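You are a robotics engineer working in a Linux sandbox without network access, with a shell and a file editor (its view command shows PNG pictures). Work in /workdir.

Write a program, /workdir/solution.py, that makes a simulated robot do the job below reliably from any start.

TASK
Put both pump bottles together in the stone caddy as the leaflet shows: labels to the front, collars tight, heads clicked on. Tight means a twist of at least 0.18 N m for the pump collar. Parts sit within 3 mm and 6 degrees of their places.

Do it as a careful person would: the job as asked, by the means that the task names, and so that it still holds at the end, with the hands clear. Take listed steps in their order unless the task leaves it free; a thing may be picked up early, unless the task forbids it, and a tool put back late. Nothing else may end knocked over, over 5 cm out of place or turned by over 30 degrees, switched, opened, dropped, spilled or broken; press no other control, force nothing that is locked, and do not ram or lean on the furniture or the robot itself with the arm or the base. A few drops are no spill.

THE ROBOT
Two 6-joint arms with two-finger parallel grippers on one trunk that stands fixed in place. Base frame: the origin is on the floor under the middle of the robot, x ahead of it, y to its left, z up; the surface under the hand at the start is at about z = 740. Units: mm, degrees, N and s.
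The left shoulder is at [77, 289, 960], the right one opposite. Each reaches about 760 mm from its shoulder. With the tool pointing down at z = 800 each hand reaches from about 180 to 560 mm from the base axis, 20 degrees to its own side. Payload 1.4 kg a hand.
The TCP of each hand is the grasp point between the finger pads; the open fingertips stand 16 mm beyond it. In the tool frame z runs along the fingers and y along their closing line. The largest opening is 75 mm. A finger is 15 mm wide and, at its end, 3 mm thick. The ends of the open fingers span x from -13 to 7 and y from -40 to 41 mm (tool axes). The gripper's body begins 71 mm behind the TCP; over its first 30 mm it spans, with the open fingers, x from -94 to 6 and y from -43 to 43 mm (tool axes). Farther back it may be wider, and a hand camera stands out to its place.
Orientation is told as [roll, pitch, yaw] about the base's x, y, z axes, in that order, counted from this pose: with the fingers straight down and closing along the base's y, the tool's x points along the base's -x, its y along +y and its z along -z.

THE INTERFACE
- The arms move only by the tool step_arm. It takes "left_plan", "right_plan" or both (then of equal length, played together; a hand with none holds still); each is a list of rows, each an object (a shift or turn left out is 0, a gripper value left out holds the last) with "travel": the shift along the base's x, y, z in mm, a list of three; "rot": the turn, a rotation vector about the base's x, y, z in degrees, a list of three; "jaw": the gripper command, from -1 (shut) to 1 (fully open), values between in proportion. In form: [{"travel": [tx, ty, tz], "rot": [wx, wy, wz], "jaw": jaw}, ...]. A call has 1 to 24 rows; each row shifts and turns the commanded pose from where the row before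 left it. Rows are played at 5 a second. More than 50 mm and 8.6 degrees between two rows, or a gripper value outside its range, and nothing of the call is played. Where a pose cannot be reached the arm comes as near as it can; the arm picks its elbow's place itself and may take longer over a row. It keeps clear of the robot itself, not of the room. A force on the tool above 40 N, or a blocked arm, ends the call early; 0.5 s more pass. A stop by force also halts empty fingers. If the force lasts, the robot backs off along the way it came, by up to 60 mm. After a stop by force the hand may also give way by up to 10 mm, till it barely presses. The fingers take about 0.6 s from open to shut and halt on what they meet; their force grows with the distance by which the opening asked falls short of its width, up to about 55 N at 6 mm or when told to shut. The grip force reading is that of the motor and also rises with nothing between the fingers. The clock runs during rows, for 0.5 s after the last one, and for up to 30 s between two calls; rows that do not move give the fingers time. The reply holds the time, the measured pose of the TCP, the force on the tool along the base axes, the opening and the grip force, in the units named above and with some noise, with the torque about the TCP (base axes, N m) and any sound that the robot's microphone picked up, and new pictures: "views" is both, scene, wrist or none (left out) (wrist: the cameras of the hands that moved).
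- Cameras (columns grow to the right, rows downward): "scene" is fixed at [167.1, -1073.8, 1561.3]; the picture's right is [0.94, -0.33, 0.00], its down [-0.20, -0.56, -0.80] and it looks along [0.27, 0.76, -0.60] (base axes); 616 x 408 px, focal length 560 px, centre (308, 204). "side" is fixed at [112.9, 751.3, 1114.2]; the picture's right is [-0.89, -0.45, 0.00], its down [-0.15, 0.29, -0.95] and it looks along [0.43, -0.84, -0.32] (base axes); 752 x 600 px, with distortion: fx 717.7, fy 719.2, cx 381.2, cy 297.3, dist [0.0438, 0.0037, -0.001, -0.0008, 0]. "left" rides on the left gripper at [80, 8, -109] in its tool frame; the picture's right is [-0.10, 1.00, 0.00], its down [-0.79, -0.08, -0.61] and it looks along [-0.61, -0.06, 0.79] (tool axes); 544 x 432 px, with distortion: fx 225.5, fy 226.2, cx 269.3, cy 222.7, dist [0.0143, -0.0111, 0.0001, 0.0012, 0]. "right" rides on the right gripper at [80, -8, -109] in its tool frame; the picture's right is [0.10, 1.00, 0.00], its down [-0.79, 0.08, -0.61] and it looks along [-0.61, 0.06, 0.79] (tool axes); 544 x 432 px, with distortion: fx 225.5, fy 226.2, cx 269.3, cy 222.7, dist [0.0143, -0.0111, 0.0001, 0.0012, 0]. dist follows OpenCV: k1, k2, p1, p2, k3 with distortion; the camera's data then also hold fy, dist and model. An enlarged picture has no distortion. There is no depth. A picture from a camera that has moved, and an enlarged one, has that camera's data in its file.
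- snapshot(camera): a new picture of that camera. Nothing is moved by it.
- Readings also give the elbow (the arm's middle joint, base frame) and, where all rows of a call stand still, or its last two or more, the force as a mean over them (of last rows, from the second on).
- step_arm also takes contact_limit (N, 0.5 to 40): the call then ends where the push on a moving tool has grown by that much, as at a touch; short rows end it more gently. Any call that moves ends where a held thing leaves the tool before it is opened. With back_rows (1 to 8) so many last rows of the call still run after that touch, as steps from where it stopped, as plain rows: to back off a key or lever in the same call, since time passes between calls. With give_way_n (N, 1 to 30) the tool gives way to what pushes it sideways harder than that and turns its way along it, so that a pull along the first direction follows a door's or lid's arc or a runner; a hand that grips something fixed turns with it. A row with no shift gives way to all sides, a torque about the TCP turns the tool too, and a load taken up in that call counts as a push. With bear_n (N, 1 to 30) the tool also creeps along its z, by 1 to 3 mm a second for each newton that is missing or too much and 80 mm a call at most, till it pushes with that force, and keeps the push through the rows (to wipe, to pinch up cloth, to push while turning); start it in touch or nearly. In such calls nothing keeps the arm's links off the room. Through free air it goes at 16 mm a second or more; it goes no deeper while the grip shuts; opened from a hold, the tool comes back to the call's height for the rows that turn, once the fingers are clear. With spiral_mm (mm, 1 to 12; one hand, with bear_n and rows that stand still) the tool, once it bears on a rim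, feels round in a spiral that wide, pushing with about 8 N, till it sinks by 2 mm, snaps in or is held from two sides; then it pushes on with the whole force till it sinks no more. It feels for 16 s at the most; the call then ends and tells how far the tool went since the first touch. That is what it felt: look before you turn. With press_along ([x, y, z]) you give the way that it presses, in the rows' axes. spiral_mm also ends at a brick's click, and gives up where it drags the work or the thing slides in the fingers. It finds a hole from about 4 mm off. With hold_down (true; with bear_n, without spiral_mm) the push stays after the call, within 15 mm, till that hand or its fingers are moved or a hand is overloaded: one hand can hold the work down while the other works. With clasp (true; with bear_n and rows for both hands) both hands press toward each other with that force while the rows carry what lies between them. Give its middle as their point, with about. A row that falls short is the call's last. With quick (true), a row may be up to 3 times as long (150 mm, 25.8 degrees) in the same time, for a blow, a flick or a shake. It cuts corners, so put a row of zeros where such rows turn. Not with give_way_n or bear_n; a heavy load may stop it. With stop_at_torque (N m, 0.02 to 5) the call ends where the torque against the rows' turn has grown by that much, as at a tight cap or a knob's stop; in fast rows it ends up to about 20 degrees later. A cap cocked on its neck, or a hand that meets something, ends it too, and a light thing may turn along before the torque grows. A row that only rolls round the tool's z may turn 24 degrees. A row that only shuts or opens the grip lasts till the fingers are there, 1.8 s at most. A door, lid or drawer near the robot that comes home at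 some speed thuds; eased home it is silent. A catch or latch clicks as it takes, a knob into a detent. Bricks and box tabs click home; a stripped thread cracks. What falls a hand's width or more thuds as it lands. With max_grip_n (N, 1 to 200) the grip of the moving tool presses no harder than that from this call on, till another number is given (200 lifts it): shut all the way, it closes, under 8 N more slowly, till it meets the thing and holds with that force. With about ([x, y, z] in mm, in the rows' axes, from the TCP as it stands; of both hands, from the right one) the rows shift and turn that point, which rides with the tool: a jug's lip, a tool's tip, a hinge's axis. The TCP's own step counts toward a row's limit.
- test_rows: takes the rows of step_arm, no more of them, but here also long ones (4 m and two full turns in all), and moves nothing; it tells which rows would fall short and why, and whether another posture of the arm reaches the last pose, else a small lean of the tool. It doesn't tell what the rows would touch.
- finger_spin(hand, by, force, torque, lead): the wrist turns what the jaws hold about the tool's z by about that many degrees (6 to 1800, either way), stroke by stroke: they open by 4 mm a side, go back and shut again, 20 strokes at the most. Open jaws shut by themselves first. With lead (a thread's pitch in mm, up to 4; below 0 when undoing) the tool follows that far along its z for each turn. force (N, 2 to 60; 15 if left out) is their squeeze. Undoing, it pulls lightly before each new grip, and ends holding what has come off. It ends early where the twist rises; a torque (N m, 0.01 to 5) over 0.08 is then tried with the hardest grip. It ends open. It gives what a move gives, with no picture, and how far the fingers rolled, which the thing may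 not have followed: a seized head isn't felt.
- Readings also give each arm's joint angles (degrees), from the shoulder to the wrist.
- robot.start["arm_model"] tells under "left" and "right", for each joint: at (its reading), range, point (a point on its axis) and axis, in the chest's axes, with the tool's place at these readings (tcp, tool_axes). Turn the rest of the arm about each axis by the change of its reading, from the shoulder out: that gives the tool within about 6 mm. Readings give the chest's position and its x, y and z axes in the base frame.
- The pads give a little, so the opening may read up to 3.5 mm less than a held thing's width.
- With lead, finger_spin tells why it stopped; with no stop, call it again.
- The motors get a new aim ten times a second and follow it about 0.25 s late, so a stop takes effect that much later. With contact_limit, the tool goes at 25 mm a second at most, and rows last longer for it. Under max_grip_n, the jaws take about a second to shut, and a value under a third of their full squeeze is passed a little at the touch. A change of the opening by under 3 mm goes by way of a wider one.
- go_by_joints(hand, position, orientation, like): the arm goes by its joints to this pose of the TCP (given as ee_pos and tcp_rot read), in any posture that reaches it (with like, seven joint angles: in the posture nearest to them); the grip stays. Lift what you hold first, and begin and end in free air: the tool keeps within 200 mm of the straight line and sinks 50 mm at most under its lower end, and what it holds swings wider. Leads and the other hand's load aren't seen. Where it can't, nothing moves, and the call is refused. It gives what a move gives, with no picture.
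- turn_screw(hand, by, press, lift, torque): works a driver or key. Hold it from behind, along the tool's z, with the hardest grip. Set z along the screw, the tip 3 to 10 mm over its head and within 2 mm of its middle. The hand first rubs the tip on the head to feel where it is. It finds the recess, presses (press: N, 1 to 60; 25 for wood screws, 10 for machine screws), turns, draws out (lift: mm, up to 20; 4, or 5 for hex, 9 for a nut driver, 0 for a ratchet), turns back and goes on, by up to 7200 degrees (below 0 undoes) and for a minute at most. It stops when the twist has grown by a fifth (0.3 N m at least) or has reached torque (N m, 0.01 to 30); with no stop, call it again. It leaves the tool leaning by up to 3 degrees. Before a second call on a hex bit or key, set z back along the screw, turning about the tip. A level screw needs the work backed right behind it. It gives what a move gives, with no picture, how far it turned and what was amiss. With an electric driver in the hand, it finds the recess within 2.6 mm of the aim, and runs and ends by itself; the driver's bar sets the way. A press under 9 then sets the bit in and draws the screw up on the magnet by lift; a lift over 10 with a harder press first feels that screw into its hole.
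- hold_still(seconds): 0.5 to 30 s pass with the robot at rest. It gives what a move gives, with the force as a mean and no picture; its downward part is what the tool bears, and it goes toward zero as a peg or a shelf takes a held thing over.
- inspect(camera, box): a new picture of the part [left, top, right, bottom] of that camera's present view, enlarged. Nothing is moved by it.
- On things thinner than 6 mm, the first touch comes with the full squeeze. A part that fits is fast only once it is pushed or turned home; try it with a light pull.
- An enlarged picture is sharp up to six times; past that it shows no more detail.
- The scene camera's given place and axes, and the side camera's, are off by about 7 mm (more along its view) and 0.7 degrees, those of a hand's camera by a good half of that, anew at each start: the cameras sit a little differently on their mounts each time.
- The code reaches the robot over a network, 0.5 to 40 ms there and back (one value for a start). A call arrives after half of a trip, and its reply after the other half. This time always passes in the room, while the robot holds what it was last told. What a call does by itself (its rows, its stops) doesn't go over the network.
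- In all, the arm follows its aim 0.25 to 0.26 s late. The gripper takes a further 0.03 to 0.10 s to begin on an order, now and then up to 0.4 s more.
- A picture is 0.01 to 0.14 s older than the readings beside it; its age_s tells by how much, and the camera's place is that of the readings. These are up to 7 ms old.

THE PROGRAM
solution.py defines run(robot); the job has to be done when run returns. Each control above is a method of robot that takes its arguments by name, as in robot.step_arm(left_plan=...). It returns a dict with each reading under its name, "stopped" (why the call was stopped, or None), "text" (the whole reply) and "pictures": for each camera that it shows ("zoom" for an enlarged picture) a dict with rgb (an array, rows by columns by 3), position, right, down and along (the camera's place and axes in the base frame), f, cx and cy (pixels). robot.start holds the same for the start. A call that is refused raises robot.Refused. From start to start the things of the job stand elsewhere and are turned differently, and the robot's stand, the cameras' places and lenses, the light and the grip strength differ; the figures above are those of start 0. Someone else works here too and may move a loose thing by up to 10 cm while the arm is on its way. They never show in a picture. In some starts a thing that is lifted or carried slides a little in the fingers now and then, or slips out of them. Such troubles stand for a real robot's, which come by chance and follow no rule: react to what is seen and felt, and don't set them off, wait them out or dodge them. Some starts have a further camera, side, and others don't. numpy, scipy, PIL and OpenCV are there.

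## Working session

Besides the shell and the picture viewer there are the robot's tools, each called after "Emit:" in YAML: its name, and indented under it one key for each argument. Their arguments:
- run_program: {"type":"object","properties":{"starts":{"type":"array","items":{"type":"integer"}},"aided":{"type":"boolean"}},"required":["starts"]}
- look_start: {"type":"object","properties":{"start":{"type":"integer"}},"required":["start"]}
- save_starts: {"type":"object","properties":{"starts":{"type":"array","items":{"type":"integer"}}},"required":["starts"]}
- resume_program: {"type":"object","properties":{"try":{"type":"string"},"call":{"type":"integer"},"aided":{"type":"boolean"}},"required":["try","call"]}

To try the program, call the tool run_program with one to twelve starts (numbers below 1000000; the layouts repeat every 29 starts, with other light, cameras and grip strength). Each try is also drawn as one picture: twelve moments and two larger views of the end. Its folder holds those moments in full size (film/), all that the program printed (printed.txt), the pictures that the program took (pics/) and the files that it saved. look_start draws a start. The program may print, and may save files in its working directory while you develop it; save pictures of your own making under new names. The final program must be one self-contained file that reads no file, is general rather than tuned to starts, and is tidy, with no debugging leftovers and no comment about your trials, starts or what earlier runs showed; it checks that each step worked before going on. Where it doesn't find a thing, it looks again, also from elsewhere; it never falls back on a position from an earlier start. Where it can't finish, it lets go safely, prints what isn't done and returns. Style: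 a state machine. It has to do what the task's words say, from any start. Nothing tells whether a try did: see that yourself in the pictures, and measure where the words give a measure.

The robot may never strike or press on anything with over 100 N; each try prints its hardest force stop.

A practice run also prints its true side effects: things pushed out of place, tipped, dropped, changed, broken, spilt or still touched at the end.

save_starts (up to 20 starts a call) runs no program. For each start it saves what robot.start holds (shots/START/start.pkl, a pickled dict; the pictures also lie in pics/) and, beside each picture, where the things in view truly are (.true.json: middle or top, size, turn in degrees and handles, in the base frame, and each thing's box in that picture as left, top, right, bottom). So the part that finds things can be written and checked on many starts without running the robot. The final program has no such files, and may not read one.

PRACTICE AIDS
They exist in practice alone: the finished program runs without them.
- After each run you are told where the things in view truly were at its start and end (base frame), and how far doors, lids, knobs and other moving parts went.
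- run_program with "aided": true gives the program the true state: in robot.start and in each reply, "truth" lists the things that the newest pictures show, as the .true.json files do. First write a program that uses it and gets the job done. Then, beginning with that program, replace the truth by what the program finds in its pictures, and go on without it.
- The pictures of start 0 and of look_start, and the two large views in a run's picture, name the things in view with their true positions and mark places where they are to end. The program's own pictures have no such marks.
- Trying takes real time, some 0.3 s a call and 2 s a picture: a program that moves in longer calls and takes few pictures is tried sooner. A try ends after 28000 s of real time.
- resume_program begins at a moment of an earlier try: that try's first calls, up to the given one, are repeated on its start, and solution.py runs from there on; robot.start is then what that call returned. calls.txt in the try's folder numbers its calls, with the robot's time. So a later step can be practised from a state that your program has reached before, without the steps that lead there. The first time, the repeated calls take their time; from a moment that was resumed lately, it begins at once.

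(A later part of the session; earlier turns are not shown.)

View /workdir/tmp/a.png

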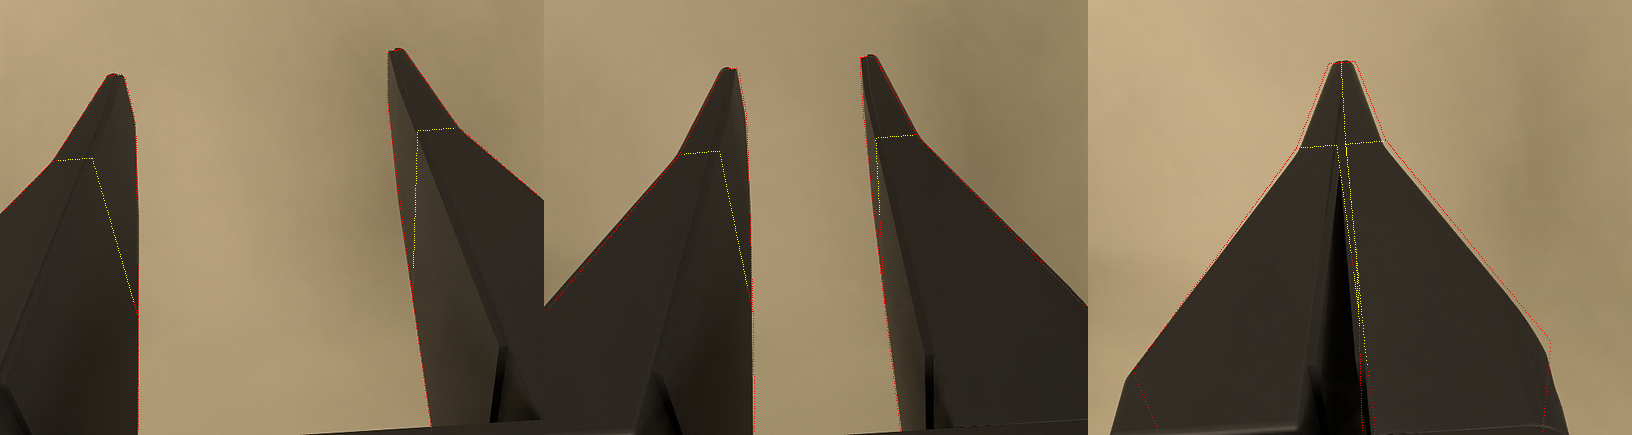

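```bash
cd /workdir; ls; wc -l src/* dev/* exp/*; ls runs
```

```text
dev
exp
pics
runs
shots
solution.py
src
start0
tmp
   87 src/00_head.py
  127 src/10_shapes.py
  127 src/20_vision.py
   98 src/30_arm.py
   25 dev/errs.py
    6 dev/layouts.py
    8 dev/lg.py
    3 dev/lib.py
   17 dev/mont.py
    0 dev/params.json
   22 dev/params.py
   81 dev/shapefit.py
   38 dev/t.py
   61 dev/truecam.py
   40 dev/truecam2.py
   59 exp/base0.py
   20 exp/e1.py
   34 exp/e2.py
   17 exp/e3.py
  870 total
001_start0
003_start0
004_start0
004_start10
004_start5
004_start9
005_start0
006_start0
```

```bash
cd /workdir; cat src/00_head.py src/10_shapes.py
```

```text
"""Assembles the two pump bottles in the stone caddy, step by step as the leaflet shows.

Units are mm, degrees, N and s. A pose is a 4x4 matrix in the robot's base frame.
"""
import itertools
import math

import cv2
import numpy as np
from scipy.spatial import ConvexHull
from scipy.spatial.transform import Rotation

cv2.setNumThreads(1)

# ---------------------------------------------------------------------------- geometry

UP = np.array([0.0, 0.0, 1.0])
DEG = math.pi / 180
norm = np.linalg.norm


def unit(v):
    v = np.asarray(v, float)
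    return v / np.maximum(norm(v, axis=-1, keepdims=True), 1e-12)


def rot(vector):
    return cv2.Rodrigues(np.asarray(vector, float) * DEG)[0]


def rotvec(matrix):
    return Rotation.from_matrix(matrix[:3, :3]).as_rotvec(degrees=True)


def pose(turn=np.eye(3), place=(0, 0, 0)):
    matrix = np.eye(4)
    matrix[:3, :3] = turn[:3, :3]
    matrix[:3, 3] = place
    return matrix


def shift(x=0.0, y=0.0, z=0.0):
    return pose(place=(x, y, z))


def spin(x=0.0, y=0.0, z=0.0):
    return pose(rot([x, y, z]))


def inv(matrix):
    return pose(matrix[:3, :3].T, -matrix[:3, :3].T @ matrix[:3, 3])


def apply(matrix, points):
    return np.asarray(points, float) @ matrix[:3, :3].T + matrix[:3, 3]


def about(turn, point):
    return pose(turn, point - turn[:3, :3] @ point)


def screw(step):
    """The pose of a six-vector of shift and rotation vector."""
    return pose(rot(step[3:]), step[:3])


def unscrew(matrix):
    return np.r_[matrix[:3, 3], rotvec(matrix)]


def angle(a, b):
    return math.degrees(math.acos(np.clip(unit(a) @ unit(b), -1, 1)))


def swing(a, b):
    """The shortest rotation that takes direction a to direction b."""
    return rot(unit(np.cross(a, b)) * angle(a, b))


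def wrap(degrees):
    return (degrees + 180) % 360 - 180


def yaw_of(matrix):
    return math.degrees(math.atan2(matrix[1, 0], matrix[0, 0]))


# ---------------------------------------------------------------------------- shapes


class Solid:
    """A convex piece of a thing."""

    def __init__(self, points):
        self.points = np.asarray(points, float)
        hull = ConvexHull(self.points)
        self.planes = hull.equations[np.unique(hull.equations.round(4), axis=0, return_index=True)[1]]
        self.middle = (self.points.min(0) + self.points.max(0)) / 2
        self.radius = norm(self.points - self.middle, axis=1).max()
        face, corner = np.nonzero(hull.neighbors > np.arange(hull.nsimplex)[:, None])
        sides = hull.equations[np.c_[face, hull.neighbors[face, corner]]]
        ends = np.c_[hull.simplices[face, (corner + 1) % 3], hull.simplices[face, (corner + 2) % 3]]
        flatness = (sides[:, 0, :3] * sides[:, 1, :3]).sum(1)
        real = flatness < 0.99999
        self.ends, self.sides, self.sharp = ends[real], sides[real], flatness[real] < 0.85

    def hides(self, eye, points, grow=-0.05):
        """Which points lie in or behind this piece, seen from the eye."""
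        rays = points - eye
        result = np.zeros(len(points), bool)
        reach = np.clip(rays @ (self.middle - eye) / (rays * rays).sum(1), 0, 1)
        near = norm(eye + reach[:, None] * rays - self.middle, axis=1) < self.radius + abs(grow)
        if near.any():
            height = self.planes[:, :3] @ eye + self.planes[:, 3] - grow
            slope = rays[near] @ self.planes[:, :3].T + 1e-12
            crossing = -height / slope
            enter = np.where(slope < 0, crossing, 0).max(1)
            leave = np.where(slope > 0, crossing, 1).min(1)
            result[near] = np.maximum(enter, 0) < np.minimum(leave, 1)
        return result


class Shape:
    """Convex pieces, lines on their faces and wire loops, and the colour that sets the thing off.

    Rows of the edge table are a crease (unsigned), a line on a face (darker on its left) or an outline.
    """

    def __init__(self, pieces, tint, marks=(), wires=(), creases=True):
        self.solids = [Solid(piece) for piece in pieces]
        self.tint = np.array(tint, np.float32)
        self.marks, self.wires, self.creases = marks, wires, creases
        self.points = np.vstack([*pieces, *marks, *wires])
        self.middle = (self.points.min(0) + self.points.max(0)) / 2
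        self.radius = norm(self.points - self.middle, axis=1).max()

    def hides(self, eye, points, grow=-0.05):
        return np.any([solid.hides(eye, points, grow) for solid in self.solids], axis=0)

    def edges(self, eye):
        """Rows of (first point, second point, kind), ordered so that edge x ray points outwards."""
        rows, base = [], 0
        for solid in self.solids:
            if not self.wires:
                front = (solid.sides @ np.r_[eye, 1] > 0).sum(1)
                ends = solid.ends[front == 1]
                a, b = solid.points[ends.T]
                inward = (np.cross(b - a, a - eye) * (a - solid.points.mean(0))).sum(1) < 0
                ends[inward] = ends[inward, ::-1]
                rows.append(np.c_[ends + base, np.full(len(ends), OUTLINE)])
                if self.creases:
                    ends = solid.ends[(front == 2) & solid.sharp]
                    rows.append(np.c_[ends + base, np.full(len(ends), CREASE)])
            base += len(solid.points)
        for kind, loops in ((CREASE, self.marks), (WIRE, self.wires)):
            for loop in loops:
                index = np.arange(len(loop)) + base
                rows.append(np.c_[index, np.roll(index, 1), np.full(len(loop), kind)])
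                if kind == WIRE:
                    rows.append(rows[-1][:, [1, 0, 2]])
                base += len(loop)
        return np.vstack(rows)

    def contour(self, eye, count):
        """Points, tangents and kinds, evenly spread over the edges that the eye sees."""
        rows = self.edges(eye)
        a, b = self.points[rows[:, 0]], self.points[rows[:, 1]]
        length = norm(unit(a - eye) - unit(b - eye), axis=1) + 1e-12
        at = (np.arange(count) + 0.5) / count * length.sum()
        edge = np.searchsorted(length.cumsum(), at)
        part = (length.cumsum()[edge] - at) / length[edge]
        points = b[edge] + (a - b)[edge] * part[:, None]
        tangents, kinds = unit(b - a)[edge], rows[edge, 2]
        if self.wires:
            points = points + WIRE_RADIUS * unit(np.cross(tangents, points - eye))
            seen = np.ones(count, bool)
        else:
            seen = ~self.hides(eye, points)
        self.last = rows[edge][seen], part[seen]  # DEV
        return points[seen], tangents[seen], kinds[seen]


OUTLINE, CREASE, WIRE = 0, 1, 2
WIRE_RADIUS = 0.75


def ring(radius, z, count=40):
    turn = np.arange(count) * 2 * math.pi / count
    return np.c_[radius * np.cos(turn), radius * np.sin(turn), np.full(count, float(z))]


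def lathe(*profile):
    return np.vstack([ring(radius, z) for radius, z in profile])


def oblong(half_x, half_y, corner, z, x=0.0, y=0.0):
    """A level rectangle with rounded corners."""
    points = []
    for quarter, (sx, sy) in enumerate(((1, 1), (-1, 1), (-1, -1), (1, -1))):
        for turn in np.radians([0, 45, 90]) + quarter * math.pi / 2:
            points.append([x + sx * (half_x - corner) + corner * math.cos(turn),
                           y + sy * (half_y - corner) + corner * math.sin(turn), z])
    return np.array(points)


def box(xs, ys, zs):
    return np.array(list(itertools.product(xs, ys, zs)), float)


def spout(*sections):
    """Upright sections (y, half width, half height, middle height) along the y axis."""
    return np.vstack([oblong(wide, high, 0.55 * high, y, y=z)[:, [0, 2, 1]] for y, wide, high, z in sections])
```

```bash
cd /workdir; cat src/20_vision.py src/30_arm.py
```

```text
# ---------------------------------------------------------------------------- pictures


class Picture:
    """An undistorted picture with its pinhole camera, as logarithms of the colours."""

    def __init__(self, data):
        self.rgb = np.ascontiguousarray(data["rgb"])
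        self.f, self.centre = data["f"], np.array([data["cx"], data["cy"]]) - PIXEL_CENTRE
        if "dist" in data:
            given = np.array([[self.f, 0, self.centre[0]], [0, data["fy"], self.centre[1]], [0, 0, 1]])
            ideal = given.copy()
            ideal[1, 1] = self.f
            maps = cv2.initUndistortRectifyMap(given, np.asarray(data["dist"], float), None, ideal,
                                               self.rgb.shape[1::-1], cv2.CV_32FC1)
            self.rgb = cv2.remap(self.rgb, *maps, cv2.INTER_CUBIC, borderMode=cv2.BORDER_REPLICATE)
        self.size = np.array(self.rgb.shape[1::-1])
        self.smooth = cv2.GaussianBlur(self.rgb.astype(np.float32), (0, 0), 0.7)
        axes = Rotation.from_matrix(np.c_[data["right"], data["down"], data["along"]]).as_matrix()
        self.camera = pose(axes, data["position"])

    def pixels(self, local):
        return self.f * local[..., :2] / np.maximum(local[..., 2:], 1) + self.centre

    def project(self, points):
        return self.pixels(apply(inv(self.camera), points))

    def rays(self, pixels):
        flat = (np.asarray(pixels, float) - self.centre) / self.f
        return unit(np.concatenate([flat, np.ones_like(flat[..., :1])], -1)) @ self.camera[:3, :3].T

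    def on_level(self, pixels, z):
        rays = self.rays(pixels)
        return self.camera[:3, 3] + rays * (z - self.camera[2, 3]) / np.minimum(rays[..., 2:], -0.02)

    def holds(self, pixels, border=3):
        return ((pixels > border) & (pixels < self.size - 1 - border)).all(-1)

    def sample(self, pixels):
        pixels = pixels.astype(np.float32)
        return cv2.remap(self.smooth, pixels[..., 0], pixels[..., 1], cv2.INTER_LINEAR,
                         borderMode=cv2.BORDER_REPLICATE)


PIXEL_CENTRE = 0.5
BLACK_LEVEL = 12.0


def contrast(inner, outer, kinds, tint):
    """How much a change of colour from inside to outside looks like an edge of the given kind."""
    change = 2 * (inner - outer) / (inner + outer + 2 * BLACK_LEVEL)
    size = np.sqrt((change * change).mean(-1))
    fitting = change @ tint
    return np.where(kinds == OUTLINE, np.maximum(np.minimum(fitting, 2 * size), 0.15 * size), size)


def find_edges(picture, pixels, normals, kinds, tint, reach):
    """Offset along each normal to the most likely edge, and that edge's contrast."""
    steps = np.arange(-math.ceil(reach) - 2, math.ceil(reach) + 3)
    line = pixels[:, None] + steps[:, None] * normals[:, None]
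    along = normals[:, None, ::-1] * [1.2, -1.2]
    colours = (picture.sample(line - along) + picture.sample(line) + picture.sample(line + along)) / 3
    slope = norm(colours[:, :-2] - colours[:, 2:], axis=2)
    strength = contrast(colours[:, 1:-3], colours[:, 3:-1], kinds[:, None], tint)
    before, here, after = slope[:, :-2], slope[:, 1:-1], slope[:, 2:]
    offsets = steps[2:-2] + np.clip(0.5 * (before - after) / np.minimum(before - 2 * here + after, -1e-6), -0.5, 0.5)
    strength = strength * ((here >= before) & (here >= after))
    best = np.argmax(strength / (strength + 0.3) * np.exp(-0.7 * (offsets / reach) ** 2), axis=1)
    index = np.arange(len(best))
    return offsets[index, best], strength[index, best]


class Trace:
    """The contour of a shape, posed in a camera's frame, as it should appear in a picture."""

    def __init__(self, picture, shape, placed, covers=(), count=300):
        eye = inv(placed)[:3, 3]
        points, tangents, kinds = shape.contour(eye, count)
        if not shape.wires:
            beyond = points + 0.8 * unit(np.cross(tangents, points - eye))
            kinds = np.where(shape.hides(eye, eye + 3 * (beyond - eye)), CREASE, kinds)
        local = apply(placed, points)
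        pixels = picture.pixels(local)
        seen = picture.holds(pixels) & (local[:, 2] > 20)
        for cover, where, grow in covers:
            back = inv(where)
            seen[seen] = ~cover.hides(back[:3, 3], apply(back, local[seen]), grow)
        self.share = seen.mean()
        self.seen = seen  # DEV
        self.picture, self.tint = picture, shape.tint
        self.local, self.pixels, self.kinds = local[seen], pixels[seen], kinds[seen]
        planes = np.cross(tangents[seen] @ placed[:3, :3].T, self.local)
        planes /= np.maximum(norm(planes[:, :2], axis=1, keepdims=True), 1e-9)
        self.normals = planes[:, :2]
        self.pull = planes * picture.f / self.local[:, 2:]

    def measure(self, reach):
        return find_edges(self.picture, self.pixels, self.normals, self.kinds, self.tint, reach)

    def slopes(self, frame):
        """Pixels that each point moves along its normal per mm and degree of a step in the given frame."""
        pull = self.pull @ frame[:3, :3]
        return np.c_[pull, np.cross(apply(inv(frame), self.local), pull) * DEG]

    def sweep(self, reach, step):
        """The best match and its shift among all shifts of the contour across the picture."""
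        blurred = self.picture.blurred(step)
        steps = np.arange(-math.ceil(reach / step), math.ceil(reach / step) + 1) * step
        shifts = np.stack(np.meshgrid(steps, steps), -1).reshape(-1, 2)
        shifts = shifts[norm(shifts, axis=1) <= reach + step]
        sides = []
        for side in (-1, 1):
            at = ((self.pixels + side * 0.8 * step * self.normals)[:, None] + shifts).astype(np.float32)
            sides.append(cv2.remap(blurred, at[..., 0], at[..., 1], cv2.INTER_LINEAR, borderMode=cv2.BORDER_REPLICATE))
        strength = contrast(*sides, self.kinds[:, None], self.tint)
        match = (strength / (strength + 0.2)).mean(0)
        return match, shifts


def _blurred(self, step):
    c = self.__dict__.setdefault("_b", {})
    if step not in c:
        c[step] = cv2.GaussianBlur(self.smooth, (0, 0), 0.35 * step)
    return c[step]
Picture.blurred = _blurred


# ---------------------------------------------------------------------------- the arms

HANDS = ("left", "right")
SIDE = {"left": 1, "right": -1}
SHOULDER = {"left": np.array([60.0, 300.0, 960.0]), "right": np.array([60.0, -300.0, 960.0])}
UPPER_ARM, FOREARM, WRIST, SHOULDER_OFFSET, FOREARM_BEND = 264.0, 252.24, 74.0, 20.0, 13.76
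WRIST_TO_TCP = np.array([44.0, 0.0, 166.3])
LOWEST = np.array([-148.0, -88.0, 20.0, -88.0, -88.0, -118.0])
HIGHEST = np.array([148.0, 118.0, 175.0, 88.0, 88.0, 118.0])
TOOL_DOWN = np.diag([-1.0, 1.0, -1.0])


def link_angles(joints):
    upper = joints[..., 1]
    return np.radians(np.stack([upper, upper + joints[..., 2] - FOREARM_BEND, joints[..., 1:4].sum(-1)], -1))


def forward(hand, joints):
    angles, lengths = link_angles(joints), np.array([UPPER_ARM, FOREARM, WRIST])
    plane = rot([0, 0, joints[0]])
    turn = plane @ rot([0, joints[1:4].sum(), 0]) @ rot([joints[4], 0, 0]) @ rot([0, 0, joints[5]])
    wrist = plane @ [SHOULDER_OFFSET + lengths @ np.sin(angles), 0, lengths @ np.cos(angles)]
    return pose(turn, SHOULDER[hand] + wrist + turn @ WRIST_TO_TCP)


def inverse(hand, tools):
    """Joint angles for one tool pose or an array of them. Beyond reach the elbow comes out under its range."""
    turn = tools[..., :3, :3]
    wrist = tools[..., :3, 3] - turn @ WRIST_TO_TCP - SHOULDER[hand]
    bearing = np.arctan2(wrist[..., 1], wrist[..., 0])
    cos, sin = np.cos(bearing)[..., None], np.sin(bearing)[..., None]
    outward, across = cos * turn[..., 0, :] + sin * turn[..., 1, :], cos * turn[..., 1, :] - sin * turn[..., 0, :]
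    pitch = np.arctan2(outward[..., 2], turn[..., 2, 2]) % (2 * math.pi)
    out = np.hypot(wrist[..., 0], wrist[..., 1]) - SHOULDER_OFFSET - WRIST * np.sin(pitch)
    high = wrist[..., 2] - WRIST * np.cos(pitch)
    stretch = (out ** 2 + high ** 2 - UPPER_ARM ** 2 - FOREARM ** 2) / (2 * UPPER_ARM * FOREARM)
    bend = np.arccos(np.clip(stretch, -1, 1))
    upper = np.arctan2(out, high) - np.arctan2(FOREARM * np.sin(bend), UPPER_ARM + FOREARM * np.cos(bend))
    elbow = bend + FOREARM_BEND * DEG - np.maximum(stretch - 1, 0)
    return np.degrees(np.stack([bearing, upper, elbow, pitch - upper - elbow, -np.arcsin(np.clip(across[..., 2], -1, 1)),
                                np.arctan2(across[..., 0], across[..., 1])], -1))


def leeway(joints):
    """Degrees left to the nearest joint limit; a nearly straight elbow counts by the reach that is left."""
    room = np.minimum(joints - LOWEST, HIGHEST - joints).min(-1)
    bend = np.maximum(joints[..., 2] - FOREARM_BEND, 0)
    return np.minimum(room, 0.0098 * bend ** 2 - 1)


def joint_slopes(hand, joints):
    """The tool's step in its own frame per degree of each joint."""
    back = inv(forward(hand, joints))
    return np.array([unscrew(back @ forward(hand, joints + step)) for step in 0.1 * np.eye(6)]).T * 10


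# Sections of a finger: z, x of its sloping edge, thickness. Its straight edge is at FINGER_FRONT.
FINGER = np.array([[16, -6, 2.5], [-12, -31, 6.5], [-27, -45, 13], [-40, -60, 19], [-51, -94, 24], [-68, -94, 24]])
FINGER_FRONT = 6.0


def hand_balls(gap):
    """Balls (x, y, z, radius) in the tool frame that fill the fingers, the gripper and its camera."""
    balls = []
    for z in (14.5, 9, 3, -4, -12, -22, -33, -45, -58):
        back, thick = (np.interp(-z, -FINGER[:, 0], FINGER[:, k]) for k in (1, 2))
        count = 2 + int((FINGER_FRONT - back - thick) / max(9, thick))
        for x in np.linspace(back + thick / 2, FINGER_FRONT - thick / 2, count):
            balls += [(x, side * (gap + thick) / 2, z, thick / 2) for side in (-1, 1)]
    balls += [(-88, side * (gap / 2 + y), -58, 8) for side in (-1, 1) for y in (5, 19)]
    balls += [(x, y, -78, 15) for x in (-84, -58, -31, -5) for y in (-32, -11, 11, 32)]
    balls += [(-44, 0, z, 30) for z in (-105, -135, -165)] + [(-83, 0, -98, 18)]
    balls += [(x, 0, -120, 12) for x in (0, 20, 40, 60)] + [(88, y, -120, 19) for y in (-7, 7)]
    return np.array(balls, float)


def arm_balls(hand, joints):
    """Balls in the base frame along the upper arm, the forearm and the wrist, for an array of postures."""
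    angles, bearing = link_angles(joints), np.radians(joints[:, :1])
    ways = np.stack([np.sin(angles) * np.cos(bearing), np.sin(angles) * np.sin(bearing), np.cos(angles)], -1)
    level = np.c_[np.cos(bearing), np.sin(bearing), 0 * bearing]
    elbow = SHOULDER[hand] + SHOULDER_OFFSET * level + UPPER_ARM * ways[:, 0]
    wrist = elbow + FOREARM * ways[:, 1]
    motor = 50 * (level * np.cos(angles[:, 2:]) - UP * np.sin(angles[:, 2:]))
    places = [elbow + part * FOREARM * ways[:, 1] for part in np.linspace(0, 1, 6)]
    places += [wrist + motor, wrist + WRIST * ways[:, 2] + motor]
    return np.concatenate([np.stack(places, 1), np.full((len(joints), len(places), 1), 45.0)], -1)


def block_distance(points, block):
    """Distance to an upright block (half x, half y, corner radius, foot, top, middle y) in its own frame."""
    half_x, half_y, corner, foot, top, middle = block
    dx, dy = abs(points[..., 0]) - half_x + corner, abs(points[..., 1] - middle) - half_y + corner
    flat = np.hypot(np.maximum(dx, 0), np.maximum(dy, 0)) + np.minimum(np.maximum(dx, dy), 0) - corner
    high = abs(points[..., 2] - (foot + top) / 2) - (top - foot) / 2
    return np.hypot(np.maximum(flat, 0), np.maximum(high, 0)) + np.minimum(np.maximum(flat, high), 0)
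```

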